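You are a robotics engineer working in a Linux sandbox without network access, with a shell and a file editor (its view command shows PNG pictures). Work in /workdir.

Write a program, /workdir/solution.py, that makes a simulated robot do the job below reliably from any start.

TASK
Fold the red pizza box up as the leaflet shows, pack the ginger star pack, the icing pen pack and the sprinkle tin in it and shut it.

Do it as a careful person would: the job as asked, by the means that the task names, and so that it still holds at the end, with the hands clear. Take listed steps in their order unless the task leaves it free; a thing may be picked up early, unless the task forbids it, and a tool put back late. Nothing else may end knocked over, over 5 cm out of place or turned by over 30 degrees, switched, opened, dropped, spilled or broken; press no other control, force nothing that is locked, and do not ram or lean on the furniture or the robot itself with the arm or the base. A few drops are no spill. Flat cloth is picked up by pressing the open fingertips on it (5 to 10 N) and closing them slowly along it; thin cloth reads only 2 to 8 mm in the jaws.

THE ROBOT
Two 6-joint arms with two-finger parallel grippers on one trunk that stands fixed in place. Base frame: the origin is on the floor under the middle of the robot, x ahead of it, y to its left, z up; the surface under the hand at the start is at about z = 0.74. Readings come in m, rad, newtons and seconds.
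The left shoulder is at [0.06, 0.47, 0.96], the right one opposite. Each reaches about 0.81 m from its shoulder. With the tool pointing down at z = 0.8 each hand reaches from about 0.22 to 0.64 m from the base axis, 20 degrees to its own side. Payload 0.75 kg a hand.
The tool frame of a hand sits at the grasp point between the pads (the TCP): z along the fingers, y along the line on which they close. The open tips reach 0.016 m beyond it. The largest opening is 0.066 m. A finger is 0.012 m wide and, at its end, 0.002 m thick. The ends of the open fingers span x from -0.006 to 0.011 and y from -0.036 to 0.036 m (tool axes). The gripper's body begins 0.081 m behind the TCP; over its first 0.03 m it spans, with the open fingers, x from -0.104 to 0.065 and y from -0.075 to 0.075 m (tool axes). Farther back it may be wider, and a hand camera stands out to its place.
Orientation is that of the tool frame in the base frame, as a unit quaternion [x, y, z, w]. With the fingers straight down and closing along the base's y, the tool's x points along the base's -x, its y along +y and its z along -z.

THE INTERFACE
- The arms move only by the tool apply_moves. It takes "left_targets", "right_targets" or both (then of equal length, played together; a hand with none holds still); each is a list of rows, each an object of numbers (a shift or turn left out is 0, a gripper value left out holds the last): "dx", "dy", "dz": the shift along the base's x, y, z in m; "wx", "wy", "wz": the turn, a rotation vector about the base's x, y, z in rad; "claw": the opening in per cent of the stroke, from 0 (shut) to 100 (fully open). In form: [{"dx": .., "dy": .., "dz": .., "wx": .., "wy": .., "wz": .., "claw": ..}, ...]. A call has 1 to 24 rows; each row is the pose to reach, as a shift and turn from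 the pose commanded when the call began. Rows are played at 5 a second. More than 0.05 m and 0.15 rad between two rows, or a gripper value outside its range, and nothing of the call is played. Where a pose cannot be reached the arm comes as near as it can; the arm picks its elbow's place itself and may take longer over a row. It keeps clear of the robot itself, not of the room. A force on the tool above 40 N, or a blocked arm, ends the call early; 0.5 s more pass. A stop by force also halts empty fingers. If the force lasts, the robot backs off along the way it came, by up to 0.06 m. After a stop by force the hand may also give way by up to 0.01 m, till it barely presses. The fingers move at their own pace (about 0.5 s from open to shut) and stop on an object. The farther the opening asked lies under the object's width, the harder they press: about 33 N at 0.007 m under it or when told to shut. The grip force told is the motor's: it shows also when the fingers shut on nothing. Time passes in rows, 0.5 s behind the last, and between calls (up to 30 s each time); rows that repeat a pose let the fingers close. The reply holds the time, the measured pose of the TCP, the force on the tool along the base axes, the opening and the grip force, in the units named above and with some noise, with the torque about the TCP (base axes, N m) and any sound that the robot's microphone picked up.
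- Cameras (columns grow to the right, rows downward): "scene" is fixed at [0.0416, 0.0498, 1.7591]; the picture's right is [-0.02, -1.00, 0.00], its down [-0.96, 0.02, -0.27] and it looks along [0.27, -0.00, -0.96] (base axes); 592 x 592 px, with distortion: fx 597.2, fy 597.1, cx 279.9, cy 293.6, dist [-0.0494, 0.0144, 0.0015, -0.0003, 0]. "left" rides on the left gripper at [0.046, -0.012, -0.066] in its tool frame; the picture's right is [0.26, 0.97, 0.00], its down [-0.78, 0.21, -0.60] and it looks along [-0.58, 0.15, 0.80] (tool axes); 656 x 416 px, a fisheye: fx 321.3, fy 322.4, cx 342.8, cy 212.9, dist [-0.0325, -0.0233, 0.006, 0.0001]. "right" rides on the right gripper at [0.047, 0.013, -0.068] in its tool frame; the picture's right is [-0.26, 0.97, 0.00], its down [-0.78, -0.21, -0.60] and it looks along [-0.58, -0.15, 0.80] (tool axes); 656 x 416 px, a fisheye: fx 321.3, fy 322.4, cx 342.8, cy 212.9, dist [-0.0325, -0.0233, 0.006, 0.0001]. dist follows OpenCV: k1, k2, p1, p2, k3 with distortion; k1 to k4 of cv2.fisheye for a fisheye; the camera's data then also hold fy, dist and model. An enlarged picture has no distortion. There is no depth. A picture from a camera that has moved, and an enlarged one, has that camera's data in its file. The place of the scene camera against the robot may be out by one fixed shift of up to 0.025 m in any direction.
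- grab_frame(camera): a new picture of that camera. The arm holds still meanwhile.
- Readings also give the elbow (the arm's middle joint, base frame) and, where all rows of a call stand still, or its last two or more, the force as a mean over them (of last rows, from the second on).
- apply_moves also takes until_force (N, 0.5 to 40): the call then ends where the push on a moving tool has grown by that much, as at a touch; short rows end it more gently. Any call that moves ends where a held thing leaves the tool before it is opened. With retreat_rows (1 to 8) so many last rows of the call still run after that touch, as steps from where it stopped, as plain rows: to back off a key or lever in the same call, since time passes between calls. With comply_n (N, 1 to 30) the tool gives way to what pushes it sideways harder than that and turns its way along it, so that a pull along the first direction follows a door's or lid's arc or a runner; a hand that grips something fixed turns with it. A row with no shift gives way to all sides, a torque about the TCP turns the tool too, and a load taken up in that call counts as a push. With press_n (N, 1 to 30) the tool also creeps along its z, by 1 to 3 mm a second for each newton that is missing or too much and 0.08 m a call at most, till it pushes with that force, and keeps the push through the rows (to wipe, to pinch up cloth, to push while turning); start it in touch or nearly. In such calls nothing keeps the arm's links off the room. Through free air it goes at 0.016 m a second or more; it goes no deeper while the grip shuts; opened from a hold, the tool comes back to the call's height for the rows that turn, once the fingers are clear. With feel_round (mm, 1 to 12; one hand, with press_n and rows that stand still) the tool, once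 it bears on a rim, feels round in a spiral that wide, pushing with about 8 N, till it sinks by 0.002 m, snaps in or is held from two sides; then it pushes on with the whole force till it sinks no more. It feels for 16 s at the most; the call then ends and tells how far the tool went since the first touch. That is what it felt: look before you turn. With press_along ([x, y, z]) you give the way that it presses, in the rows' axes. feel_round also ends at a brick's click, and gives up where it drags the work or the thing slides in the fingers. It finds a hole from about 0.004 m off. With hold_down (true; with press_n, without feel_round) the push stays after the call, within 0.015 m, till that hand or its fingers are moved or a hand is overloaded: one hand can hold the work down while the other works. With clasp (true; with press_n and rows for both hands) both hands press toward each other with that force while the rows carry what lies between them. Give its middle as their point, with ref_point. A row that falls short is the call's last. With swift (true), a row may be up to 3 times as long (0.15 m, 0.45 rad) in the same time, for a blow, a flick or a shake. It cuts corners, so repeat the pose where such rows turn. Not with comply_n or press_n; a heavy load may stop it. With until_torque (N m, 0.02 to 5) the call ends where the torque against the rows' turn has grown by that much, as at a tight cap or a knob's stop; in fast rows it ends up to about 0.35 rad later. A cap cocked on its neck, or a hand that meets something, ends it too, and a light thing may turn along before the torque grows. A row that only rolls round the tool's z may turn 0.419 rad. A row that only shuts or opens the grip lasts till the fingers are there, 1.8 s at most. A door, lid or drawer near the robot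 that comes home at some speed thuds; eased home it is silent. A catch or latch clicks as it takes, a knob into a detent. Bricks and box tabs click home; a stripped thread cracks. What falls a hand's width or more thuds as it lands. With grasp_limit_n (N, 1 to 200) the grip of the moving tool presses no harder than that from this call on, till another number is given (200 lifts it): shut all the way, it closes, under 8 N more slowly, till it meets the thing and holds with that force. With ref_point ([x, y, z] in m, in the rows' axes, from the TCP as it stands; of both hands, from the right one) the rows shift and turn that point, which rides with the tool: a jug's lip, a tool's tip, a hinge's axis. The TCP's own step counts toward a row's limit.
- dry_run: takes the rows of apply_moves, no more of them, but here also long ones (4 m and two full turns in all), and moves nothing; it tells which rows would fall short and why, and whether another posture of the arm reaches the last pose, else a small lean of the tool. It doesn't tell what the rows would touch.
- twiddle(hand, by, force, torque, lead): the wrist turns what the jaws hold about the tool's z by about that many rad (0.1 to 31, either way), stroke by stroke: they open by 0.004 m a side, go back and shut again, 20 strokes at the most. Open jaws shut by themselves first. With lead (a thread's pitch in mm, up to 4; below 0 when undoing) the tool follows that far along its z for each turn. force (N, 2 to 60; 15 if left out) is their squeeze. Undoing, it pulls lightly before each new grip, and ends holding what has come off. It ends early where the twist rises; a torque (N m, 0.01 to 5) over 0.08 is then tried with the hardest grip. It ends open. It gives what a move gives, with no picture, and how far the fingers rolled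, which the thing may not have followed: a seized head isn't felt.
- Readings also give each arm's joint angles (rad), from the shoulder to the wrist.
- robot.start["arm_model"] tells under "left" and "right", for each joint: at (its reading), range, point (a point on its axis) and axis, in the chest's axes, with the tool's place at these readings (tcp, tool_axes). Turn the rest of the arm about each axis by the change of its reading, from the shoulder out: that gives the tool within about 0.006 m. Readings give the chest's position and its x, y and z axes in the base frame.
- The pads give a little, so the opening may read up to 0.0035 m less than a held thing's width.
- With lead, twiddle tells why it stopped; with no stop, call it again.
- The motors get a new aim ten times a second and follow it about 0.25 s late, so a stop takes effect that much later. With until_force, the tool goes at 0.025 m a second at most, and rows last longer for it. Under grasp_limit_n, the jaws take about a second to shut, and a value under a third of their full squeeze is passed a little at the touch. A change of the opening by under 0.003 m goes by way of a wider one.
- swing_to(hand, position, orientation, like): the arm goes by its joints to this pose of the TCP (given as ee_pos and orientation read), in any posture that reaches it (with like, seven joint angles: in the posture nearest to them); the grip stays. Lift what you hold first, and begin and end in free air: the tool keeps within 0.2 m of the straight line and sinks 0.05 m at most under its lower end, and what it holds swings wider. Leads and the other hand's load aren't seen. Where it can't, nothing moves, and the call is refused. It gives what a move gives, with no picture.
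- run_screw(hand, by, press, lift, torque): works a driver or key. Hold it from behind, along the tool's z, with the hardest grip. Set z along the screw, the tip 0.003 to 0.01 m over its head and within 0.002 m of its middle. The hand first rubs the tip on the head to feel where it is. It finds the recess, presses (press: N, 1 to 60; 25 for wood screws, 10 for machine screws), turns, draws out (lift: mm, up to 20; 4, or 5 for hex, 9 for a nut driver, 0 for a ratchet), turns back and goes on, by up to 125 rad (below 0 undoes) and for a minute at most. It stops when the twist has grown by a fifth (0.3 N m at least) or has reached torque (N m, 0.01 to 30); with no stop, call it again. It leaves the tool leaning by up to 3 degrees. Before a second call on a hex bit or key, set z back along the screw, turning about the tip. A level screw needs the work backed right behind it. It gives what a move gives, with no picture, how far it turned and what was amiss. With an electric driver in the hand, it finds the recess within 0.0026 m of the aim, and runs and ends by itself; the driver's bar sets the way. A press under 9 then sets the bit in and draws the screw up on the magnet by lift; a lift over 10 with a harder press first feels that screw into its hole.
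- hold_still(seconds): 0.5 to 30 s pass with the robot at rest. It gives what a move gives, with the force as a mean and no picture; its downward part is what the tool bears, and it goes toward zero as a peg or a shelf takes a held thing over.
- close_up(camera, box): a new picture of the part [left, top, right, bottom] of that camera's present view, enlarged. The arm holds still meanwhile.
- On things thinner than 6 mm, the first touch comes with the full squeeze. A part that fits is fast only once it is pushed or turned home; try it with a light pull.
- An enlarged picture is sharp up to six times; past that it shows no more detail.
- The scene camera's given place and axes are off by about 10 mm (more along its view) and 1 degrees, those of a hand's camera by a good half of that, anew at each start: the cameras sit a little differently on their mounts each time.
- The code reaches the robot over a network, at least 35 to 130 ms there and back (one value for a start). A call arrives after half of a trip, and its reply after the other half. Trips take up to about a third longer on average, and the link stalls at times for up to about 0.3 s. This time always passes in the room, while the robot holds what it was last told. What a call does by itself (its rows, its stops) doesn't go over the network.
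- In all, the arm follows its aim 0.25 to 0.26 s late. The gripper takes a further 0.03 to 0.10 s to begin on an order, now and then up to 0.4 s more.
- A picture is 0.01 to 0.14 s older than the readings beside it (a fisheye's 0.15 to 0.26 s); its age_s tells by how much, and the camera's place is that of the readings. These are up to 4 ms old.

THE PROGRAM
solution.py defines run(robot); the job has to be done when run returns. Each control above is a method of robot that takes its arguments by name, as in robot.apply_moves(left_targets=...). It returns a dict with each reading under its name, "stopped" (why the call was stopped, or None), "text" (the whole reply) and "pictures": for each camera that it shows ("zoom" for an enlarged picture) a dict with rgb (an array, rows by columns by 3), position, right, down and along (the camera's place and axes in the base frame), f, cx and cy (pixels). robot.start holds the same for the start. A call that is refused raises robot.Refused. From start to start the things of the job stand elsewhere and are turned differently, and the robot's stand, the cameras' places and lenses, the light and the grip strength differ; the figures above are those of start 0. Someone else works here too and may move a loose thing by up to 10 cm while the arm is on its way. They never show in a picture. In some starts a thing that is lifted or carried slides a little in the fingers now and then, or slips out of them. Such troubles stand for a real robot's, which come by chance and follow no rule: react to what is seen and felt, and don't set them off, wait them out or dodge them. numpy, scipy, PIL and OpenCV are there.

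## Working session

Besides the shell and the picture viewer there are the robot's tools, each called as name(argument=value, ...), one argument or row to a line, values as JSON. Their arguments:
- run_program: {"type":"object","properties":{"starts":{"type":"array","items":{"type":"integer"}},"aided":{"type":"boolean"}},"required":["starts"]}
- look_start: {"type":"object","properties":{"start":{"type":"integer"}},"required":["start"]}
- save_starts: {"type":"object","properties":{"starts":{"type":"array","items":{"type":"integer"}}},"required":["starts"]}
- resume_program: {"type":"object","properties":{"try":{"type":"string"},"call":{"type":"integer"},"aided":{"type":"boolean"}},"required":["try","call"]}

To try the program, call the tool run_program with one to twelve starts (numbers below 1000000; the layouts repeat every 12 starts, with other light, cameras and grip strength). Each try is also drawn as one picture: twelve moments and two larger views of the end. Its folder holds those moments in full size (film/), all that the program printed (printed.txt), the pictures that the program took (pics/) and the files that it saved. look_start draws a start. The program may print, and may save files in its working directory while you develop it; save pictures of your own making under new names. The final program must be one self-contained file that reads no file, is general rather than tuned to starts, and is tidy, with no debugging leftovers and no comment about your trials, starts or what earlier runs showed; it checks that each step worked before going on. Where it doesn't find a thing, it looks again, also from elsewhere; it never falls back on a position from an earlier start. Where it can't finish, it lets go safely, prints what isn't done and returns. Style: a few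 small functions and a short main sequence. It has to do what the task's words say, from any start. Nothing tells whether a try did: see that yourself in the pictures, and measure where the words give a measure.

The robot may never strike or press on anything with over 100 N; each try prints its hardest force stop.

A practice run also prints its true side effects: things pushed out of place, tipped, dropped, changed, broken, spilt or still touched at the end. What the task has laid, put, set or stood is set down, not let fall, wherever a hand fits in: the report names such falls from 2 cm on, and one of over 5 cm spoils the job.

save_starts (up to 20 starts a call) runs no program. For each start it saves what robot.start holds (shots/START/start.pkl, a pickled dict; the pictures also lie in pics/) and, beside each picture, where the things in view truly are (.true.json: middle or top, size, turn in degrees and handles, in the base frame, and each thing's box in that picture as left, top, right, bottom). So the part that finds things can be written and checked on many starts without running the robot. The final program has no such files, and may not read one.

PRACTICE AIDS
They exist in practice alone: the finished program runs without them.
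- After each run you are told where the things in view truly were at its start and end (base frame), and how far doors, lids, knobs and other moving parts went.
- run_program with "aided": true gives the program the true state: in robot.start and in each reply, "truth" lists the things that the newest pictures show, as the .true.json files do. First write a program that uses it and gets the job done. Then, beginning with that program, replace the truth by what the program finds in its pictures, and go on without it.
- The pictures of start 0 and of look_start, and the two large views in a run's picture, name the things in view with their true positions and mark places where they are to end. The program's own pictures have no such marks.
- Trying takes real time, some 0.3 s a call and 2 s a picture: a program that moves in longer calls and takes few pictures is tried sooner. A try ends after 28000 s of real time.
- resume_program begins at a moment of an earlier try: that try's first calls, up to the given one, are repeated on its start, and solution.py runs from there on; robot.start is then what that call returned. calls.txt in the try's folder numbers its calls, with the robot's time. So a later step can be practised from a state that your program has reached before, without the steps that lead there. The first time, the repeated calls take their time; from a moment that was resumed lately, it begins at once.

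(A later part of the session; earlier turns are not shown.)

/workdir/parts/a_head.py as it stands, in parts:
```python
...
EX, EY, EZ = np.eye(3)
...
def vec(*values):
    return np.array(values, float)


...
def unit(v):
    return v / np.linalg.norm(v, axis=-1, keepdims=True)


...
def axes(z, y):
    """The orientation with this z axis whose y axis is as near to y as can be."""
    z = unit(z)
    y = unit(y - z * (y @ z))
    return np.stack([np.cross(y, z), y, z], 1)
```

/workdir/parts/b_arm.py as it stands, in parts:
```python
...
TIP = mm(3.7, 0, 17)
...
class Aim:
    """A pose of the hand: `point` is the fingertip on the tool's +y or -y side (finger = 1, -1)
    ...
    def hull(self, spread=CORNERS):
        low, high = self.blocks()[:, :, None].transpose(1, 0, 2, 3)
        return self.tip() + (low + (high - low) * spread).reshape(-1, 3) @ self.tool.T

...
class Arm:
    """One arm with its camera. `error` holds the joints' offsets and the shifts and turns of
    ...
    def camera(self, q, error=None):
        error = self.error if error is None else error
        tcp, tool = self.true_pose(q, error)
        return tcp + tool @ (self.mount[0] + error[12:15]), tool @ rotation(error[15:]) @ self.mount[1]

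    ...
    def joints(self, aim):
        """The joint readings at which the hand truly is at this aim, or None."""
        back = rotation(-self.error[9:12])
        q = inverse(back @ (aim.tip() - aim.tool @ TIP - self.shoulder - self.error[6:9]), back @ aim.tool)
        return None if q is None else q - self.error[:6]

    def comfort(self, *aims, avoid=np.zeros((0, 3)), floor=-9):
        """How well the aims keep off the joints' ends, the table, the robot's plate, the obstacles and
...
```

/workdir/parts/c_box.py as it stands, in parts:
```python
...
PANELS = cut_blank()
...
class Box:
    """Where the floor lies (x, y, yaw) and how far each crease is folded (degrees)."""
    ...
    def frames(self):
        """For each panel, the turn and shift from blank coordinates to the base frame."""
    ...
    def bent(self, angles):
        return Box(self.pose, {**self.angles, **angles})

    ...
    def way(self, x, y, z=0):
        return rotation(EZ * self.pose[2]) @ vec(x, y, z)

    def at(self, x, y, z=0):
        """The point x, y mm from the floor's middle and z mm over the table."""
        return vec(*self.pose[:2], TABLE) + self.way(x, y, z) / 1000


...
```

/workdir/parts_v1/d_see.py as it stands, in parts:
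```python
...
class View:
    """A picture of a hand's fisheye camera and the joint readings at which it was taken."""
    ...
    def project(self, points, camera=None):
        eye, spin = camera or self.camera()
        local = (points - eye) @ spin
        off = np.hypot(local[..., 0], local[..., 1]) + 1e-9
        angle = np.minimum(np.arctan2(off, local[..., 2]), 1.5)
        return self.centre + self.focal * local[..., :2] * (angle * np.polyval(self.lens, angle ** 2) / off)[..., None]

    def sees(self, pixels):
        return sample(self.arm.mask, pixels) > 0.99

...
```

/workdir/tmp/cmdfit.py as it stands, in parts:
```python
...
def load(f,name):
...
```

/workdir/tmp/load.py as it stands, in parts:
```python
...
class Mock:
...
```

run_program(
  starts=[9,10],
  aided=true,
)

```text
start 9: the program ran to its end; ended at 1092 s after 575 calls; force stops 2, the hardest at 40 N; side effects: none; picture: runs/046_start9/film.png
truly, at the start (base frame, m): red pizza box middle [0.419, 0.004, 0.741], turned -177.0 degrees; ginger star pack middle [0.592, 0.305, 0.753], turned -8.0 degrees; red pizza box inside top [0.419, 0.002, 0.743], turned -177.0 degrees; icing pen pack middle [0.437, 0.298, 0.75], turned -64.0 degrees; sprinkle tin middle [0.333, 0.263, 0.753], turned -107.0 degrees; red pizza box right back ear middle [0.317, -0.115, 0.741], turned to 0.0 degrees (shut 90.0, open 0.0); red pizza box right side middle [0.311, -0.002, 0.741], turned to -0.0 degrees (shut 90.0, open 0.0); red pizza box back wall middle [0.425, -0.109, 0.741], turned to -0.0 degrees (shut 90.0, open 0.0); red pizza box inner wall middle [0.409, 0.176, 0.741], turned to -0.0 degrees (shut 90.0, open 0.0); red pizza box right lid wing middle [0.334, -0.226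, 0.741], turned to 0.0 degrees (shut 90.0, open 0.0); red pizza box right front ear middle [0.305, 0.11, 0.741], turned to -0.0 degrees (shut 90.0, open 0.0); red pizza box lid middle [0.431, -0.217, 0.741], turned to 0.0 degrees (shut 90.0, open 0.0); red pizza box wall top middle [0.411, 0.147, 0.741], turned to -0.0 degrees (shut 90.0, open 0.0); red pizza box front wall middle [0.412, 0.117, 0.741], turned to -0.0 degrees (shut 90.0, open 0.0); red pizza box left back ear middle [0.533, -0.103, 0.741], turned to 0.0 degrees (shut 90.0, open 0.0); red pizza box left side middle [0.527, 0.01, 0.741], turned to -0.0 degrees (shut 90.0, open 0.0)
truly, at the end (base frame, m): red pizza box middle [0.392, -0.068, 0.742], turned -179.0 degrees; ginger star pack middle [0.592, 0.305, 0.753], turned -8.0 degrees; red pizza box inside top [0.392, -0.069, 0.743], turned -179.0 degrees; icing pen pack middle [0.437, 0.298, 0.75], turned -64.0 degrees; sprinkle tin middle [0.333, 0.263, 0.753], turned -107.0 degrees; red pizza box right front ear middle [0.338, 0.016, 0.769], turned to 88.0 degrees (shut 90.0, open 0.0); red pizza box inner wall middle [0.391, 0.054, 0.782], turned to 62.7 degrees (shut 90.0, open 0.0); red pizza box right side middle [0.31, -0.069, 0.768], turned to 88.3 degrees (shut 90.0, open 0.0); red pizza box left front ear middle [0.446, 0.02, 0.77], turned to 81.7 degrees (shut 90.0, open 0.0); red pizza box wall top middle [0.39, 0.071, 0.759], turned to 54.3 degrees (shut 90.0, open 0.0); red pizza box front wall middle [0.391, 0.045, 0.749], turned to 16.0 degrees (shut 90.0, open 0.0); red pizza box left side middle [0.476, -0.067, 0.768], turned to 85.5 degrees (shut 90.0, open 0.0); red pizza box right back ear middle [0.34, -0.153, 0.769],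 turned to 87.3 degrees (shut 90.0, open 0.0); red pizza box left back ear middle [0.448, -0.15, 0.77], turned to 89.5 degrees (shut 90.0, open 0.0); red pizza box lid flap middle [0.396, -0.389, 0.752], turned to 29.2 degrees (shut 90.0, open 0.0); red pizza box back wall middle [0.394, -0.181, 0.742], turned to -0.0 degrees (shut 90.0, open 0.0)
truly, parts that move: red pizza box right back ear turns from 90 (shut) to 0 (open) degrees: 0 at the start, -29.4 to 165.1 on the way, 87.3 at the end; red pizza box right side turns from 90 (shut) to 0 (open) degrees: -0 at the start, -0 to 149.4 on the way, 88.3 at the end; red pizza box back wall turns from 90 (shut) to 0 (open) degrees: -0 at the start, -0.6 to 1 on the way, -0 at the end; red pizza box inner wall turns from 90 (shut) to 0 (open) degrees: -0 at the start, -0.2 to 109 on the way, 62.7 at the end; red pizza box right lid wing turns from 90 (shut) to 0 (open) degrees: 0 at the start, 0 to 0.9 on the way, 0.8 at the end; red pizza box right front ear turns from 90 (shut) to 0 (open) degrees: -0 at the start, -29.2 to 166.7 on the way, 88 at the end; red pizza box lid turns from 90 (shut) to 0 (open) degrees: 0 at the start, -0.5 to 0.5 on the way, 0 at the end; red pizza box wall top turns from 90 (shut) to 0 (open) degrees: -0 at the start, -0.2 to 98.2 on the way, 54.3 at the end

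start 10: the program ran to its end; ended at 1190 s after 602 calls; force stops 1, the hardest at 40 N; side effects: none; picture: runs/046_start10/film.png
truly, at the start (base frame, m): red pizza box middle [0.398, -0.049, 0.741], turned -174.0 degrees; ginger star pack middle [0.539, 0.25, 0.753], turned 175.0 degrees; red pizza box inside top [0.398, -0.05, 0.743], turned -174.0 degrees; icing pen pack middle [0.408, 0.267, 0.75], turned -91.0 degrees; sprinkle tin middle [0.32, 0.227, 0.753], turned 15.0 degrees; red pizza box right side middle [0.291, -0.06, 0.741], turned to -0.0 degrees (shut 90.0, open 0.0); red pizza box front wall middle [0.387, 0.064, 0.741], turned to -0.0 degrees (shut 90.0, open 0.0); red pizza box right front ear middle [0.279, 0.052, 0.741], turned to -0.0 degrees (shut 90.0, open 0.0); red pizza box back wall middle [0.41, -0.161, 0.741], turned to -0.0 degrees (shut 90.0, open 0.0); red pizza box right back ear middle [0.302, -0.172, 0.741], turned to 0.0 degrees (shut 90.0, open 0.0); red pizza box wall top middle [0.384, 0.094, 0.741], turned to -0.0 degrees (shut 90.0, open 0.0); red pizza box left side middle [0.506, -0.038, 0.741], turned to -0.0 degrees (shut 90.0, open 0.0); red pizza box inner wall middle [0.381, 0.123, 0.741], turned to -0.0 degrees (shut 90.0, open 0.0); red pizza box left front ear middle [0.494, 0.074, 0.741], turned to -0.0 degrees (shut 90.0, open 0.0); red pizza box left back ear middle [0.517, -0.15, 0.741], turned to 0.0 degrees (shut 90.0, open 0.0); red pizza box lid middle [0.421, -0.269, 0.741], turned to 0.0 degrees (shut 90.0, open 0.0)
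truly, at the end (base frame, m): red pizza box middle [0.405, -0.03, 0.741], turned -179.0 degrees; ginger star pack middle [0.539, 0.25, 0.753], turned 175.0 degrees; red pizza box inside top [0.405, -0.031, 0.743], turned -179.0 degrees; icing pen pack middle [0.408, 0.267, 0.75], turned -91.0 degrees; sprinkle tin middle [0.32, 0.227, 0.753], turned 15.0 degrees; red pizza box wall top middle [0.404, 0.054, 0.795], turned to 82.7 degrees (shut 90.0, open 0.0); red pizza box lid middle [0.405, -0.035, 0.795], turned to 89.9 degrees (shut 90.0, open 0.0); red pizza box right front ear middle [0.352, 0.053, 0.768], turned to 89.6 degrees (shut 90.0, open 0.0); red pizza box lid flap middle [0.404, 0.047, 0.773], turned to 90.3 degrees (shut 90.0, open 0.0); red pizza box right lid wing middle [0.328, -0.032, 0.774], turned to 88.9 degrees (shut 90.0, open 0.0); red pizza box inner wall middle [0.404, 0.05, 0.769], turned to 96.4 degrees (shut 90.0, open 0.0); red pizza box front wall middle [0.404, 0.057, 0.768], turned to 89.5 degrees (shut 90.0, open 0.0); red pizza box right side middle [0.323, -0.03, 0.768], turned to 89.2 degrees (shut 90.0, open 0.0); red pizza box right back ear middle [0.353, -0.113, 0.768], turned to 90.0 degrees (shut 90.0, open 0.0); red pizza box left side middle [0.487, -0.029, 0.768], turned to 89.2 degrees (shut 90.0, open 0.0); red pizza box back wall middle [0.406, -0.116, 0.768], turned to 89.9 degrees (shut 90.0, open 0.0)
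truly, parts that move: red pizza box right side turns from 90 (shut) to 0 (open) degrees: -0 at the start, -0 to 148.7 on the way, 89.2 at the end; red pizza box front wall turns from 90 (shut) to 0 (open) degrees: -0 at the start, -0.1 to 90.9 on the way, 89.5 at the end; red pizza box right front ear turns from 90 (shut) to 0 (open) degrees: -0 at the start, -27.6 to 168.9 on the way, 89.6 at the end; red pizza box back wall turns from 90 (shut) to 0 (open) degrees: -0 at the start, -0.8 to 90.5 on the way, 89.9 at the end; red pizza box right back ear turns from 90 (shut) to 0 (open) degrees: 0 at the start, -27.8 to 165.9 on the way, 90 at the end; red pizza box wall top turns from 90 (shut) to 0 (open) degrees: -0 at the start, -0.1 to 98.3 on the way, 82.7 at the end; red pizza box left side turns from 90 (shut) to 0 (open) degrees: -0 at the start, -0 to 145.7 on the way, 89.2 at the end; red pizza box inner wall turns from 90 (shut) to 0 (open) degrees: -0 at the start, -0.1 to 101.5 on the way, 96.4 at the end
```

```bash
cd /workdir
grep -n "\[front" -A80 runs/046_start10/log.txt | cut -c1-230 | tail -n +10
```

```text
44-  front | 393 -38 -0.1  inner=9 | l -4 50 76 / 94 36 e[-4 -4 -1] G1 F[ 1 -2  4]
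45-  front | 393 -38 -0.1  front=90 top=54 ear++=95 | l -4 53 74 / 87 42 e[-4 -1 -3] G0 F[-3  3  0]
46-  front | 393 -38 -0.1  top=71 side+=86 inner=11 ear++=98 | l -4 50 62 / 87 40 e[-3  0 -5] G1 F[-4  4  6]
47-  front | 393 -38 -0.1  top=88 side+=90 inner=12 | l -3 49 50 / 89 39 e[-3  2 -6] G0 F[-5  6  6]
48-  front | 393 -38 -0.1  side-=90 top=97 inner=16 ear++=94 | l -2 49 42 / 87 40 e[-2  0 -4] G0 F[-6  9  6]
49-  front | 393 -38 -0.1  inner=26 | l -2 50 36 / 87 36 e[-1  0 -2] G2 F[-7 11  7]
50-  front | 393 -38 -0.1  inner=38 | l 1 52 28 / 87 28 e[ 1 -1  1] G4 F[0 0 7]
51- [slip 3 3]  front | 394 -38 -0.1  inner=49 ear++=92 | l 1 88 26 / 59 26 e[0 0 0] G2 F[-1  0  2]
52-  front | 394 -38 -0.1  inner=60 | l 1 66 26 / 86 26 e[ 2 -2 11] G11 F[ 4 -2  9]
53-  front | 394 -38 -0.1  front=89 ear-+=90 inner=64 ear++=90 | l 1 68 26 / 87 25 e[ 2 -5 12] G21 F[ 4 -5  8]
54-  front | 394 -38 -0.1   | l 1 68 26 / 87 25 e[ 2 -5 12] G20 F[ 4 -3  7]
55-  up6 | 394 -38 -0.1   | l 1 87 25 / 68 26 e[ 2 -5 12] G20 F[ 0 -2  0]
56-  up12 | 394 -38 -0.3  top=96 | l 1 87 25 / 68 26 e[ 2 -5 12] G20 F[ 5 -9  0]
57-  zero | 394 -38 -0.3  inner=65 | l 1 87 25 / 68 26 e[ 2 -5 12] G20 F[ 3 -1  6]
58-  lean+ | 394 -38 -0.3  top=84 inner=81 | l 1 87 23 / 70 27 e[ 2 -4 11] G24 F[ 2 -2  8]
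59-  lean- | 394 -38 -0.3  front=91 ear-+=92 top=79 inner=86 ear++=92 | l 1 89 24 / 69 20 e[ 2 -4  8] G24 F[-7 12  6]
60-  zero2 | 394 -38 -0.3  ear-+=90 inner=102 ear++=90 | l 2 86 21 / 78 21 e[ 3 -1  7] G22 F[ 6 -5  4]
61-  opened | 394 -38 -0.3  inner=99 | l -0 92 19 / 72 20 e[ 1 -1  6] G0 F[ 1 -1  0]
62-front t=658/520 | 391 -39 -0.3  side-=89 front=90 ear-+=90 back=0 ear--=88 top=80 side+=89 inner=99 ear++=90 ear+-=90 lid=-0 wing-=0 wing+=0 flap=0 
63-  SOUND 0.0002], [-0.0003, 0.0002, 1.0]] heard: click, click ['heard']
64- c0 b8 w53 G6, c0 b7 w52 G11, l10 b9 w41 G0, => wing+ t=685/544 r+1 c=0.6 | 395 -37 -1.3  wing+=10 
65- c9 b6 w50 G3, c9 b5 w49 G9, l59 b9 w44 G8, => wing+ t=708/566 r+1 c=0.6 | 397 -34 -3.3  wing+=27 
66- c27 b10 w47 G7, l29 b12 w37 G0, => wing+ t=729/582 r+1 c=0.6 | 393 -33 -4.3  wing+=22 
67- c22 b8 w48 G4, c22 b8 w47 G7, l32 b9 w35 G0, => wing+ t=750/601 r+1 c=0.6 | 393 -30 -5.3  wing+=24 
68- c24 b8 w46 G0, c24 b6 w44 G3, c24 b5 w43 G7,  STOP right stopped in row 24 (right hand): the force on the tool passed its limit at 40 N (the readings are from after th []
69- l72 b6 w37 G0, => wing+ t=772/620 r+1 c=0.7 | 385 -27 -8.3  wing+=40 
70-carried | 398 -40 -0.5   
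71- 163143 b28 w16 G0, d145 b27 w14 G0, => wing+ t=815/656 r+1 c=0.6 | 394 -40 -1.3  wing+=83 
72- c1 b8 w52 G5, c1 b7 w51 G11, l47 b7 w44 G6, => wing- t=849/684 r+1 c=0.8 | 408 -39 0.7  wing-=20 
73- c20 b10 w52 G7, [slip 24 24] l36 b11 w41 G0, => wing- t=867/700 r+1 c=0.9 | 425 -34 3.7  wing-=34 
74- 159149 b26 w13 G0, d150 b27 w13 G0, => wing- t=896/722 r+1 c=0.9 | 431 -33 3.7  wing-=89 
75-carried | 398 -42 0.7   
76- c1 b7 w52 G4, c1 b6 w51 G11, l49 b3 w45 G7, => flap t=939/756 r+1 c=0.9 | 404 -21 -1.3  flap=20 
77- c20 b10 w50 G5, l28 b10 w40 G0, => flap t=958/773 r+1 c=0.9 | 407 -9 -1.3  flap=25 
78- c25 b9 w48 G4, l29 b10 w38 G0, => flap t=976/791 r+1 c=0.9 | 408 3 -2.3  flap=22 
79-carried | 393 -36 -0.1   
80- c22 b10 w50 G6, l79 b10 w41 G4, => flap t=1021/826 r+1 c=0.9 | 395 -25 -0.3  flap=39 
81- 162134 b30 w22 G0, => flap t=1038/840 r+1 c=0.9 | 395 -19 -0.3  flap=71 
82- 165145 b34 w20 G0, => flap t=1057/857 r+1 c=0.9 | 395 -15 -0.3  flap=79 
83-carried | 397 -37 0.3   
84- [push 1.2] [hold 0.9] [lift 1.2]  lifted | 397 -36 -0.3 3 lid=20 | r 3 -232 173 / -234 174 e[ 1 -4  2] G24 F[-6 -7  0]
85-  released | 397 -35 -0.3 2 lid=4 | r 2 -276 137 / -306 140 e[0 1 0] G0 F[-1  1 -3]
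86-  lid | 397 -35 -0.3 1 lid=7 | r 0 -281 48 / -235 95 e[0 0 0] G0 F[ 4  0 -4]
87-  lid | 397 -34 -0.3 3 lid=18 | r 1 -237 133 / -191 179 e[ 1 -2 -1] G1 F[-1 -1 -5]
88-  lid | 397 -34 -0.3 5  | r 2 -163 185 / -117 231 e[ 2 -2 -1] G0 F[-4 -3  0]
89-  lid | 397 -34 -0.3 4  | r 1 -73 199 / -26 245 e[ 1  0 -1] G0 F[-5 -4 -1]
90-  lid | 398 -34 -0.3 4 lid=30 | r 1 -7 177 / 40 223 e[ 2 -1  1] G0 F[-6 -6  0]
91-  lid | 398 -34 -0.1  back=90 ear--=90 lid=54 wing+=87 | r -2 -53 81 / -53 81 e[-1  2 -1] G19 F[-1 -1  6]
92-  lid | 398 -34 -0.1  top=83 inner=97 | r -4 -53 81 / -88 43 e[-2  1 -2] G0 F[-2 -3 -2]
93- [tuck 0.9]  tuck | 399 -30 0.7  lid=49 flap=86 | l -1 54 144 / 26 173 e[ 0 -1  3] G0 F[-4  3  2]
94-  tuck | 399 -31 -0.3  back=88 lid=56 flap=107 | l -2 50 130 / 22 158 e[0 1 3] G0 F[-5  6  4]
95-  tuck | 399 -31 0.1  lid=62 flap=110 | l -1 57 113 / 38 131 e[ 0 -1  4] G1 F[-1  0  4]
96-  tuck | 399 -31 -0.1  lid=68 flap=108 | l -1 63 96 / 44 115 e[1 0 3] G1 F[1 1 3]
97-  tuck | 399 -32 -0.1  lid=74 flap=106 | l -1 68 82 / 50 101 e[1 0 3] G1 F[0 0 3]
98-  tuck | 399 -32 -0.1  lid=82 flap=103 | l -0 72 61 / 54 79 e[2 0 3] G1 F[0 0 3]
99-  tuck | 399 -31 0.5  flap=95 | l -3 52 83 / 78 83 e[-2 -1  4] G0 F[-6  8  1]
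100-  tuck | 399 -31 0.5  back=90 lid=90 flap=90 | l -3 55 56 / 80 57 e[-2  0  1] G0 F[ 1 -4 14]
101-  clear | 399 -31 0.7   | r -2 -138 181 / -173 143 e[ 2  0 -2] G0 F[ 5  2 -2]
102-  dwelt | 399 -31 -0.3   | l -4 55 57 / 81 57 e[-2  0  1] G0 F[ 1 -2 12]
103-  up | 399 -31 0.7   | l -2 55 62 / 81 63 e[-1  0 -2] G0 F[-1  0 -3]
104-  up | 399 -31 0.7   | l -2 55 70 / 81 70 e[-1  0 -2] G0 F[ 0  0 -4]
105-  up | 399 -31 0.7   | l -2 55 79 / 81 80 e[ 0  0 -1] G0 F[ 1 -2 -3]
106-end t=1190/971 | 399 -31 0.7  side-=89 front=90 ear-+=90 back=90 ear--=90 top=83 side+=89 inner=96 ear++=90 ear+-=91 lid=90 wing-=89 wing+=88 flap=90 
```

```bash
cd /workdir; grep -n "\[front" -A80 runs/046_start9/log.txt | cut -c1-260 | tail -n +12
```

```text
49-  front | 390 -40 -0.1  inner=10 ear-+=95 top=72 side+=86 ear++=98 | l -2 51 61 / 87 39 e[-2  2 -6] G1 F[-4  6  5]
50-  front | 390 -40 -0.1  inner=14 top=84 side+=89 | l -2 48 52 / 87 41 e[-1  2 -4] G0 F[-4  7  6]
51-  front | 390 -40 -0.1  inner=21 top=92 side+=90 ear++=95 | l -1 49 42 / 87 41 e[-1  2 -4] G2 F[-4  9  5]
52-  front | 390 -40 -0.1  side-=90 inner=25 top=98 | l -0 51 36 / 87 36 e[ 0  2 -1] G2 F[-5  9  7]
53-  front | 390 -40 -0.1  inner=39 ear-+=93 ear++=93 | l 1 53 27 / 87 27 e[1 2 0] G5 F[-1  2  7]
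54- [slip 3 3]  front | 391 -41 -0.6  inner=53 ear-+=90 top=96 ear++=90 | l 1 88 25 / 61 25 e[0 0 0] G1 F[-1  2  0]
55-  front | 391 -41 -0.6  inner=63 | l 2 67 24 / 88 24 e[3 1 9] G11 F[ 4 -1  9]
56-  front | 391 -41 -0.6  inner=76 top=88 front=89 | l 2 70 24 / 88 24 e[ 3 -3 10] G25 F[ 3 -3  7]
57-  front | 391 -41 -0.6   | l 2 70 24 / 88 24 e[ 3 -3 10] G24 F[ 2 -3  6]
58-  up6 | 391 -41 -0.6  inner=79 top=86 | l 1 88 24 / 70 24 e[ 3 -3 10] G23 F[-1  0 -3]
59-  up12 | 391 -41 -0.8  inner=83 top=83 | l 1 88 25 / 71 25 e[ 3 -2 11] G20 F[ 2 -4 -4]
60-  zero | 392 -41 -0.8  inner=103 top=70 front=90 side+=88 | l 0 87 25 / 75 25 e[ 4 -1 11] G27 F[1 0 7]
61-  lean+ | 392 -41 -0.8  side-=88 inner=109 | l 1 87 23 / 75 25 e[ 4 -1 10] G33 F[ 4 -5  8]
62-  opened | 392 -41 -0.8   | l -1 92 20 / 72 24 e[2 0 8] G0 F[0 0 1]
63-front t=718/572 | 389 -42 -0.3  ear--=88 side-=88 back=0 inner=109 wing-=0 ear-+=90 lid=-0 top=70 front=90 ear+-=90 side+=88 wing+=0 ear++=90 flap=0 
64- c0 b7 w52 G9, l3 b7 w46 G0,  STOP right stopped in row 6 (right hand): the force on the tool passed its limit at 40 N (the readings are from after the []
65- => wing+ t=739/588 r+1 c=0.7 | 386 -41 -0.9  wing+=3 
66- c3 b7 w50 G6, c4 b5 w48 G9, l52 b7 w45 G0, => wing+ t=761/608 r+1 c=0.7 | 388 -39 -1.9  inner=107 wing+=23 
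67- c23 b12 w50 G7, [slip 24 24] l79 b12 w41 G1, => wing+ t=783/628 r+1 c=0.8 | 381 -37 -3.9  wing+=39 
68- 163137 b26 w17 G0, d144 b26 w15 G0, => wing+ t=812/656 r+1 c=0.8 | 374 -37 -4.9  inner=63 side+=85 wing+=84 
69-  STOP right  ["row 1 (row 1: the arm would meet the robot's body; short by 0.006 m and 0.0 rad)"]
70- => wing- t=832/669 r+1 c=-0.3 | 374 -37 -4.9  wing-=1 
71-  STOP right  ["row 1 (row 1: the arm would meet the robot's body; short by 0.005 m and 0.0 rad)"]
72- => wing- t=841/676 r+1 c=-0.3 | 374 -37 -4.9  wing-=1 
73-  STOP right  ["row 1 (row 1: the arm would meet the robot's body; short by 0.011 m and 0.017 rad)"]
74- => wing- t=851/683 r+1 c=-0.3 | 374 -37 -4.9  wing-=1 
75-  STOP right  ["row 2 (row 2: the arm would meet the robot's body; short by 0.006 m and 0.017 rad)"]
76- => wing- t=858/687 r+1 c=-0.3 | 374 -37 -4.9  wing-=1 
77-  STOP right  ["row 2 (row 2: the arm would meet the robot's body; short by 0.007 m and 0.017 rad)"]
78- => wing- t=864/691 r+1 c=-0.3 | 374 -37 -4.9  wing-=1 
79-  STOP right  ["row 1 (row 1: the arm would meet the robot's body; short by 0.004 m and 0.0 rad)"]
80- => wing- t=868/693 r+1 c=-0.3 | 374 -37 -4.9  wing-=1 
81-  STOP right  ["row 1 (row 1: the arm would meet the robot's body; short by 0.004 m and 0.017 rad)"]
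82- => wing- t=877/699 r+1 c=-0.3 | 374 -37 -4.9  wing-=1 
83-  STOP right  ["row 3 (row 3: the arm would meet the robot's body; short by 0.006 m and 0.017 rad)"]
84- => wing- t=887/706 r+1 c=-0.3 | 373 -37 -4.9  wing-=1 
85- c0 b7 w51 G5, c0 b7 w50 G15, l17 b-0 w39 G0, => flap t=919/729 r+1 c=1.0 | 380 -17 -5.9  top=52 flap=17 
86- c17 b10 w51 G4, c17 b8 w48 G8, l61 b2 w41 G0, => flap t=938/746 r+1 c=1.1 | 385 6 -6.9  flap=30 
87-carried | 393 -39 0.4  ear-+=88 front=50 
88- 157103 b22 w34 G0, => flap t=974/772 r+1 c=1.2 | 394 -27 0.1  flap=55 
89-carried | 395 -40 0.1   
90- [push 1.2] [hold 0.3] [lift 1.2]  lifted | 395 -72 1.1  top=54 front=16 flap=43 | r -5 -206 175 / -206 175 e[-1  0 -1] G26 F[-4 -4 -1]
91-  released | 395 -72 0.9   | r -4 -254 142 / -283 132 e[0 0 0] G0 F[ 0  1 -4]
92-  lid | 395 -71 0.9  flap=29 | r -1 -285 36 / -238 82 e[-1 -1 -2] G0 F[ 4  0 -4]
93-  lid | 395 -71 0.9   | r -1 -242 124 / -195 171 e[-1  0 -2] G0 F[-1 -1 -4]
94-  lid | 395 -71 0.9   | r -1 -170 180 / -124 227 e[-1  0 -1] G0 F[-1  0 -4]
95-  lid | 395 -71 0.9   | r -2 -83 197 / -36 244 e[-2 -1 -2] G0 F[-6 -3  0]
96-  lid | 395 -71 0.9   | r -2 -10 176 / 37 222 e[-2 -1 -2] G0 F[-6 -4  0]
97-  lid | 395 -71 0.9   | r -7 -53 76 / -53 76 e[-7  2 -6] G23 F[1 0 2]
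98-  lid | 395 -71 0.9   | r -4 -54 77 / -89 40 e[-4  1 -5] G0 F[-2 -2 -2]
99- [tuck 0.6]  tuck | 395 -71 0.9   | l 1 62 157 / 34 185 e[ 1 -1  2] G0 F[1 0 3]
100-  tuck | 395 -71 0.9   | l 2 52 129 / 24 158 e[2 0 3] G0 F[-5  5  2]
101-  tuck | 395 -71 0.9   | l 1 60 112 / 42 130 e[1 0 3] G0 F[ 0 -2  1]
102-  tuck | 395 -71 0.9   | l 1 65 96 / 47 114 e[ 1 -1  2] G0 F[ 0 -1  2]
103-  tuck | 395 -71 0.9   | l 1 70 82 / 52 100 e[1 0 2] G0 F[ 1 -1  1]
104-  tuck | 395 -71 0.9   | l 1 74 61 / 56 79 e[ 1 -1  3] G0 F[ 0 -1  3]
105-  tuck | 395 -71 0.9   | l 2 55 83 / 80 83 e[ 2 -1  4] G0 F[-6 10 -1]
106-  tuck | 395 -71 0.9   | l -2 63 45 / 88 45 e[ -2   5 -11] G0 F[-2  2  1]
107-  clear | 395 -71 0.9   | r -1 -135 180 / -170 142 e[-1  0 -2] G0 F[ 0  0 -3]
108-  dwelt | 395 -71 0.9   | l -2 63 44 / 88 45 e[ -2   5 -11] G0 F[-1  2  1]
109-  up | 395 -71 0.9   | l 2 58 65 / 84 65 e[2 0 1] G0 F[ 0 -2 -3]
110-  up | 395 -71 0.9   | l 2 58 72 / 84 72 e[2 1 0] G0 F[ 1  0 -3]
111-  up | 395 -71 0.9   | l 2 58 79 / 84 79 e[ 2  1 -1] G0 F[ 0 -1 -3]
112-end t=1092/857 | 395 -71 0.9  ear--=87 side-=88 back=-0 inner=63 wing-=1 ear-+=88 lid=0 top=54 front=16 ear+-=90 side+=86 wing+=84 ear++=90 flap=29 
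```

```bash
cd /workdir
cat tmp/lay.py; cat tmp/load.py; cat tmp/plan.py; ls shots
```

```text
exec(open('src/base0.py').read()+open('src/kin.py').read()+open('src/vis0.py').read())
import pickle,json,glob
tiles=[]
for s in range(12):
    st=pickle.load(open(f'shots/{s}/start.pkl','rb')); T={}
    for f in glob.glob(f'shots/{s}/pics/*.true.json'):
        j=json.load(open(f)); j=j['things'] if isinstance(j,dict) and 'things' in j else j
        for t in j: T[t['name']]=t
    print(s,*[(n[:4],np.round(T[n]['centre'][:2],2).tolist(),T[n].get('yaw')) for n in('red pizza box','leaflet','ginger star pack','icing pen pack','sprinkle tin') if n in T],np.round(st['left_ee_pos'],2),np.round(st['right_ee_pos'],2))
    cam=Cam(st['pictures']['scene']); xs=np.arange(1.0,-.05,-.004); ys=np.arange(.6,-.85,-.004)
    P=np.stack(np.broadcast_arrays(xs[:,None],ys[None],.74),-1)
    im=sample(cam.rgb,cam.pix(P)).copy()
    for y in(.47,-.47): cv2.circle(im,(int((.6-y)/.004),int((1-.06)/.004)),int(.565/.004),(0,255,0),1)
    cv2.line(im,(0,int((1-.177)/.004)),(400,int((1-.177)/.004)),(0,0,255),1)
    cv2.putText(im,str(s),(5,20),0,.7,(255,255,0),2); tiles.append(im)
cv2.imwrite('tmp/m.png',np.vstack([np.hstack(tiles[i:i+4]) for i in(0,4,8)])[...,::-1])
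import pickle,glob,sys
exec(''.join(open(f).read() for f in sorted(glob.glob('/workdir/parts/[a-y]_*.py')))+open('/workdir/src/dbg.py').read().replace("open('log.txt','w')","sys.stdout"))
class Mock:
    def __init__(s,n=10): s.start=pickle.load(open(f'/workdir/shots/{n}/start.pkl','rb'))
def restore(path,n=10,name='right'):
    d=pickle.load(open(path,'rb')); m=Mock(n); arm=Arm(m,name); arm.error=d['error']; arm.mask=d['mask']
    return arm,[View(dict(m.start['pictures'][name],rgb=v['rgb']),arm,v['q']) for v in d['views']],d
exec(open('/workdir/tmp/load.py').read())
m=Mock(10); arms=R,L=[Arm(m,'right'),Arm(m,'left')]
def NOTE(tag,f=None): global LAST; LAST=tag
import sys
def hold(arm,b,there):
    pts=holds(b)[arm.side]
    o,c=choose(((arm,[Aim(p,t,0)]) for p in pts for t in arm.stances(p,(0,15,30,45))),np.vstack([b.rims(),swept(there[::2])]))
    return 'h%.1f@%.0f'%(c,((o[1][0].point-b.at(0,0))@b.way(0,1000))) if o else 'hX'
for x,y,yaw in eval(sys.argv[1]):
    t=time.time(); b=Box(vec(x,y,np.radians(yaw))); out=[]
    def fl(b,n):
        try: f=Flap(arms,b,n); out.append('%s %s%.1f'%(nm(n),f.arm.name[0],f.comfort))
        except Failed: out.append(nm(n)+' X')
    def st(n,b,ss):
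        o,c=choose(ss); out.append('%s %s%.1f %s'%(n,o[0].name[0],c,hold(L if o[0] is R else R,b,o[1])) if o else n+' X')
    for s in(1,-1): fl(b,('side',s))
    b=b.bent({('side',1):60,('side',-1):60})
    for s in(1,-1): st('P%+d'%s,b,side_strokes([R],b,s,160))
    b=b.bent({('side',1):88,('side',-1):88})
    for e in(-1,1):
        for s in(1,-1): st('e%+d%+d'%(s,e),b,ear_strokes([R if e<0 else L],b,('ear',s,e),163))
    b=b.bent({('ear',s,e):88 for s in(1,-1) for e in(1,-1)})
    chains = [Chain(b, ["front", "top", "inner"], [52.9, 7.1, 49.7], finger) for finger in (1, -1)]
    o,c=choose((arm, sum(front_stages(c), [])[::3], c) for c in chains for arm in arms); out.append('front %s%.1f'%(o and o[0].name[0],c))
    b=b.bent({'front':90,'top':90,'inner':90})
    for n in(('wing',1),('wing',-1),'flap'): fl(b,n)
    b=b.bent({('wing',1):85,('wing',-1):85,'flap':80})
    o,c=choose((arms[0], lid_lift(b, finger)) for finger in (1, -1)); out.append('lift %.1f'%c)
    o,c=choose((arms[0], lid_push(c)[::2], c) for c in lid_chains(b.bent({'back':14}))); out.append('push %.1f'%c)
    o,c=choose(((arms[1], lid_tuck(b, finger)) for finger in (1, -1))); out.append('tuck %.1f'%c)
    print(x,y,yaw,' | '.join(out),'%.1fs'%(time.time()-t))
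0
1
10
11
12
13
2
20
24
3
32
4
44
5
6
7
8
9
```

```bash
cd /workdir; python3 tmp/lay.py | cut -c1-220
```

```text
0 ('red ', [0.32, -0.04], -179.0) ('ging', [0.55, 0.28], -11.0) ('icin', [0.32, 0.28], -98.0) ('spri', [0.23, 0.23], -39.0) [0.46 0.36 1.03] [ 0.35 -0.02  0.99]
1 ('red ', [0.4, -0.02], -171.0) ('ging', [0.61, 0.36], 110.0) ('icin', [0.49, 0.36], -100.0) ('spri', [0.31, 0.25], 58.0) [0.36 0.34 0.99] [0.29 0.01 0.94]
2 ('red ', [0.4, -0.04], -159.0) ('ging', [0.54, 0.25], 81.0) ('icin', [0.45, 0.25], -88.0) ('spri', [0.37, 0.25], 172.0) [0.37 0.36 1.05] [ 0.35 -0.04  1.01]
3 ('red ', [0.38, -0.04], -149.0) ('ging', [0.55, 0.27], -147.0) ('icin', [0.41, 0.32], -27.0) ('spri', [0.29, 0.27], 170.0) [0.37 0.29 0.97] [ 0.29 -0.01  1.06]
4 ('red ', [0.5, -0.03], -179.0) ('ging', [0.56, 0.31], -33.0) ('icin', [0.38, 0.37], 95.0) ('spri', [0.35, 0.21], -160.0) [0.41 0.35 0.97] [ 0.28 -0.05  1.05]
5 ('red ', [0.44, -0.08], 159.0) ('ging', [0.56, 0.37], 36.0) ('icin', [0.33, 0.37], 20.0) ('spri', [0.51, 0.26], -82.0) [0.38 0.31 1.05] [ 0.28 -0.05  0.94]
6 ('red ', [0.46, -0.01], 158.0) ('ging', [0.6, 0.33], 57.0) ('icin', [0.46, 0.3], 149.0) ('spri', [0.34, 0.28], 26.0) [0.34 0.4  1.04] [ 0.35 -0.04  0.98]
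7 ('red ', [0.45, -0.07], 169.0) ('ging', [0.69, 0.25], 75.0) ('icin', [0.54, 0.27], -53.0) ('spri', [0.38, 0.27], -17.0) [0.34 0.24 1.03] [ 0.34 -0.08  1.01]
8 ('red ', [0.42, -0.31], 130.0) ('leaf', [0.53, -0.53], -137.0) ('ging', [0.63, -0.08], 172.0) ('icin', [0.44, -0.07], 125.0) ('spri', [0.51, -0.02], 161.0) [0.35 0.06 0.99] [ 0.43 -0.4   1.06]
9 ('red ', [0.42, 0.0], -177.0) ('ging', [0.59, 0.3], -8.0) ('icin', [0.44, 0.3], -64.0) ('spri', [0.33, 0.26], -107.0) [0.4  0.32 0.98] [ 0.35 -0.06  0.97]
10 ('red ', [0.4, -0.05], -174.0) ('ging', [0.54, 0.25], 175.0) ('icin', [0.41, 0.27], -91.0) ('spri', [0.32, 0.23], 15.0) [0.35 0.36 1.07] [ 0.35 -0.04  0.97]
11 ('red ', [0.36, -0.06], -143.0) ('ging', [0.56, 0.25], -143.0) ('icin', [0.36, 0.27], -69.0) ('spri', [0.26, 0.28], -70.0) [0.34 0.24 1.04] [ 0.34 -0.07  1.01]
```

View /workdir/tmp/m.png

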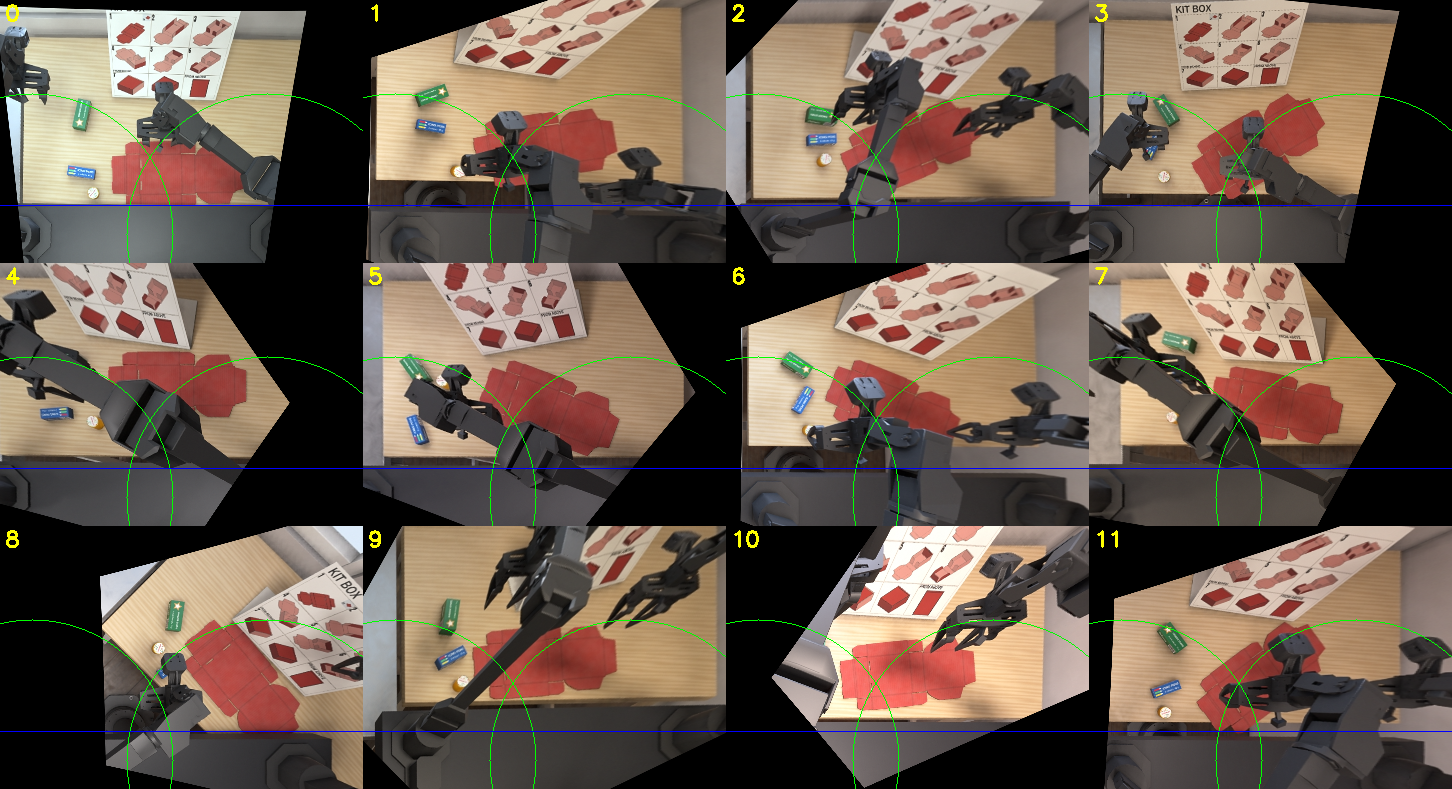

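```bash
cd /workdir; cat > tmp/watch.py <<'E'
exec(open('/workdir/tmp/load.py').read())
d=pickle.load(open('tmp/rig2_10.pkl','rb')); m=Mock(10); arms=[Arm(m,'right'),Arm(m,'left')]
def aimat(arm,box,eye,tgt,head):
    gaze=unit(box.at(*tgt)-box.at(*eye)); A=axes(gaze,box.way(np.cos(np.radians(head)),np.sin(np.radians(head))))
    tool=A@axes(vec(-.4,0,.92),EY).T
    return Aim(box.at(*eye)+tool@(TIP-arm.mount[0]),tool)
for arm,mask in zip(arms,d['mask']):
    arm.mask=mask; res=[]
    boxes=[Box(vec(.40,y,0)) for y in(-.15,-.04,.04)]
    def pts(b): return np.vstack([PANELS[n].rim[::2]@sp.T+sh for n,(sp,sh) in b.frames().items() if n not in('floor','lid','top')])
    up={('side',1):88,('side',-1):88,**{('ear',s,e):88 for s in(1,-1) for e in(1,-1)},('wing',1):80,('wing',-1):80,'flap':70}
    P=[pts(boxes[1]),pts(boxes[1].bent(up))]
    for ex in(-160,-110,-60,0):
      for ey in(130,170,210,250):
        for ez in(280,320):
          for ty in(-60,0,60):
           for tx in(-40,0,40):
            for head in range(0,360,30):
                y0=-40 if arm.side<0 else 0
                a=aimat(arm,boxes[1],(ex,y0+ey*arm.side,ez),(tx,y0+ty*arm.side),head)
                loc=(a.hull()-boxes[1].at(0,0))[:,1]*arm.side
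                if loc.min()<(.09 if arm.side<0 else .05): continue
                q=arm.joints(a)
                if q is None: continue
                v=View.__new__(View); pic=m.start['pictures'][arm.name]; v.arm=arm; v.q=q; v.focal,v.centre=vec(pic['f'],pic['fy']),vec(pic['cx'],pic['cy']); v.lens=np.r_[np.asarray(pic['dist'],float)[3::-1],1]
                eye=v.camera()[0]; s=[v.sees(v.project(p)) for p in P]
                sc=np.mean([np.mean(k*(.35/np.linalg.norm(p-eye,axis=1))**.7) for k,p in zip(s,P)])
                res.append((sc,[k.mean().round(2) for k in s],(ex,y0+ey*arm.side,ez),(tx,y0+ty*arm.side),head))
    res.sort(key=lambda r:-r[0]); n=0
    for r in res:
        c=[arm.comfort(aimat(arm,b,*r[2:])) for b in boxes]
        if min(c)>.5:
            print(arm.name,round(r[0],2),*r[1:],np.round(c,1),aimat(arm,boxes[1],*r[2:]).tool[:,2].round(2)); n+=1
            if n>7: break
E
time python3 tmp/watch.py | sed 's/np.float64//g'
```

```text
began 01:43:50
right 0.91 [(0.94), (1.0)] (-60, -290, 280) (40, -100) 0 [1.2 1.1 1.2] [ 0.26  0.82 -0.5 ]
right 0.9 [(0.96), (1.0)] (-110, -290, 280) (40, -40) 30 [1.2 0.9 1.1] [ 0.16  0.88 -0.46]
right 0.89 [(0.93), (0.99)] (-60, -210, 320) (40, -40) 0 [1.2 1.2 1.1] [ 0.24  0.77 -0.59]
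right 0.89 [(0.88), (0.97)] (-60, -250, 280) (40, -40) 0 [1.2 1.1 1.2] [ 0.25  0.85 -0.47]
right 0.89 [(0.92), (1.0)] (-60, -290, 280) (40, -40) 30 [1.2 1.2 1.2] [ 0.06  0.89 -0.46]
right 0.89 [(0.93), (0.96)] (-110, -250, 280) (0, -40) 30 [1.2 1.1 1.2] [ 0.09  0.84 -0.54]
right 0.89 [(0.91), (0.98)] (0, -210, 320) (40, -40) 0 [1.2 1.2 1.2] [ 0.1   0.78 -0.62]
right 0.89 [(0.86), (0.94)] (-60, -210, 280) (40, -40) 0 [1.1 1.2 1.1] [ 0.27  0.8  -0.54]
left 0.95 [(0.94), (1.0)] (0, 170, 280) (40, -60) 180 [1.2 1.2 1.2] [ 0.1  -0.89 -0.45]
left 0.93 [(0.89), (0.93)] (0, 130, 280) (40, -60) 180 [1.1 1.2 1.2] [ 0.11 -0.84 -0.53]
left 0.92 [(0.93), (0.97)] (-60, 170, 280) (40, -60) 180 [0.6 1.2 1.2] [ 0.24 -0.87 -0.43]
left 0.92 [(0.94), (1.0)] (0, 210, 280) (40, -60) 180 [1.2 1.2 1.2] [ 0.09 -0.92 -0.38]
left 0.91 [(0.94), (1.0)] (-60, 210, 280) (40, -60) 150 [1.2 1.2 1.2] [ 0.06 -0.91 -0.42]
left 0.91 [(0.92), (1.0)] (0, 210, 280) (40, -60) 150 [1.2 1.2 1.2] [-0.06 -0.91 -0.41]
left 0.91 [(0.91), (0.94)] (0, 170, 280) (40, -60) 150 [1.2 1.2 1.2] [-0.07 -0.87 -0.49]
left 0.91 [(0.91), (0.94)] (-60, 170, 280) (40, -60) 150 [1.2 1.2 1.2] [ 0.07 -0.87 -0.5 ]
real	0m13.142s
user	0m13.186s
sys	0m0.132s
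```

```bash
cd /workdir; for s in 9 10; do sed -n '2,/\[front/p' runs/046_start$s/log.txt | grep -v "begun\|swept\|insist" | cut -c1-170; done
```

```text
dragged | 392 -133 4.9   
 c0 b7 w59 G3, c0 b7 w59 G13, l46 b2 w52 G3, => side- t=34/27 r+1 c=0.9 | 410 -131 5.1  side-=18 
 c18 b9 w57 G4, l64 b7 w52 G0, => side- t=51/40 r+1 c=0.9 | 425 -132 5.6  side-=30 
dragged | 388 -153 7.3   
 c30 b11 w52 G4, c34 b11 w50 G4, c39 b10 w46 G5, l94 b10 w36 G0, => side- t=85/64 r+1 c=1.0 | 403 -151 7.9  side-=46 
 154134 b23 w16 G2, d135 b24 w16 G2, => side- t=112/83 r+1 c=0.9 | 414 -148 8.1  side-=80 
carried | 393 -151 0.4   
 [slip 22 22] 166133 b36 w26 G1, d136 b33 w22 G4,  STOP right stopped in row 2 (right hand): the force on the tool passed its limit at 40 N (the readings are from after t
 => side- t=149/115 r+1 c=1.0 | 432 -146 -2.1  side-=81 
carried | 392 -149 -0.1   
 [slip 22 22] 166133 b35 w25 G1, [slip 24 24] d128 b26 w21 G0, => side- t=192/150 r+1 c=1.0 | 413 -150 -1.1  side-=81 
 166142 b41 w24 G4, d144 b41 w24 G2, => side- t=222/177 r+1 c=0.9 | 422 -149 -1.1  ear--=-7 side-=86 ear-+=-7 
 c1 b8 w61 G6, c1 b7 w60 G13, l19 b-1 w53 G0, => side+ t=252/199 r+1 c=0.8 | 412 -146 -1.8  side+=14 
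 c14 b6 w58 G1, c14 b5 w55 G5, l60 b4 w51 G7, [slip 2 12] => side+ t=275/218 r+1 c=0.9 | 404 -145 -2.8  side+=25 
 c25 b10 w56 G4, l75 b2 w44 G0, => side+ t=293/232 r+1 c=1.0 | 397 -143 -3.3  side+=39 
 149120 b9 w12 G0, => side+ t=314/246 r+1 c=0.9 | 382 -143 -3.1  side+=65 
 169142 b41 w25 G7, [slip 11 21] d144 b40 w24 G0, => side+ t=343/267 r+1 c=1.0 | 373 -144 -2.8  ear+-=-8 side+=85 ear++=-8 
carried | 411 -150 0.1   
carried | 403 -120 0.1   
side t=411/314 | 402 -117 0.9  ear--=-12 side-=88 ear-+=-12 
carried | 393 -41 -0.6   
ear t=481/372 | 392 -40 -0.1  ear+-=90 side+=82 
ear t=525/413 | 391 -39 -0.1  ear--=88 side-=83 
ear t=572/448 | 390 -41 -0.1  side+=82 ear++=91 
ear t=618/486 | 390 -42 -0.1  side-=83 ear-+=90 
 [front 0.9]  tilted | 387 -40 -0.1 10 side-=81 | r -79 -5 66 / -5 66 e[-1 -3 -4] G33 F[-1 -1 -4]
dragged | 391 -155 5.9   
 c0 b4 w60 G4, c0 b4 w58 G6, c0 b3 w55 G10, l48 b3 w53 G6, => side- t=38/29 r+1 c=1.0 | 405 -151 7.4  side-=20 
 c20 b9 w56 G4, l27 b8 w48 G0, => side- t=59/44 r+1 c=0.9 | 419 -150 7.9  side-=24 
 c24 b10 w56 G5, l73 b10 w49 G5, => side- t=77/56 r+1 c=0.8 | 438 -147 8.7  side-=35 
dragged | 386 -153 11.0   
 147134 b19 w13 G2, => side- t=105/76 r+1 c=1.0 | 394 -151 11.5  side-=67 
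 166142 b40 w24 G4, d143 b39 w24 G3, => side- t=135/99 r+1 c=1.0 | 404 -149 9.9  side-=85 ear-+=-6 ear--=-5 
carried | 389 -150 0.1   
carried | 409 -150 -0.1   
 c0 b5 w60 G6, c0 b6 w58 G10, l7 b6 w50 G0, => side+ t=188/141 r+1 c=0.7 | 410 -148 -0.5  side+=7 
 c7 b8 w60 G6, l56 b8 w55 G5, => side+ t=209/158 r+1 c=0.8 | 411 -145 -1.3  side+=25 
 c25 b11 w57 G6, l26 b12 w45 G0, => side+ t=227/175 r+1 c=0.8 | 407 -143 -2.3  side+=22 
 c22 b10 w57 G4, l74 b11 w50 G4, => side+ t=245/189 r+1 c=0.9 | 406 -141 -3.3  side+=35 
 148125 b17 w14 G0, => side+ t=265/203 r+1 c=0.9 | 399 -141 -3.5  side+=66 
 167143 b43 w25 G7, d146 b42 w24 G4, => side+ t=295/226 r+1 c=0.8 | 395 -141 -3.5  side+=86 ear++=-10 ear+-=-10 
carried | 407 -119 -0.5   
side t=354/264 | 406 -116 0.1  side-=87 ear-+=-11 ear--=-11 
carried | 395 -39 -0.5   
ear t=424/316 | 394 -36 -0.5  side+=83 ear+-=90 
ear t=469/356 | 394 -37 -0.3  side-=82 ear--=88 
ear t=514/400 | 394 -37 -0.3  side+=83 ear++=89 
ear t=556/438 | 393 -38 -0.3  side-=83 ear-+=92 
 [front 0.8]  tilted | 392 -39 -0.1 10 side-=80 | r -80 1 68 / 1 68 e[ 0  0 -2] G24 F[ 0  0 -5]
```

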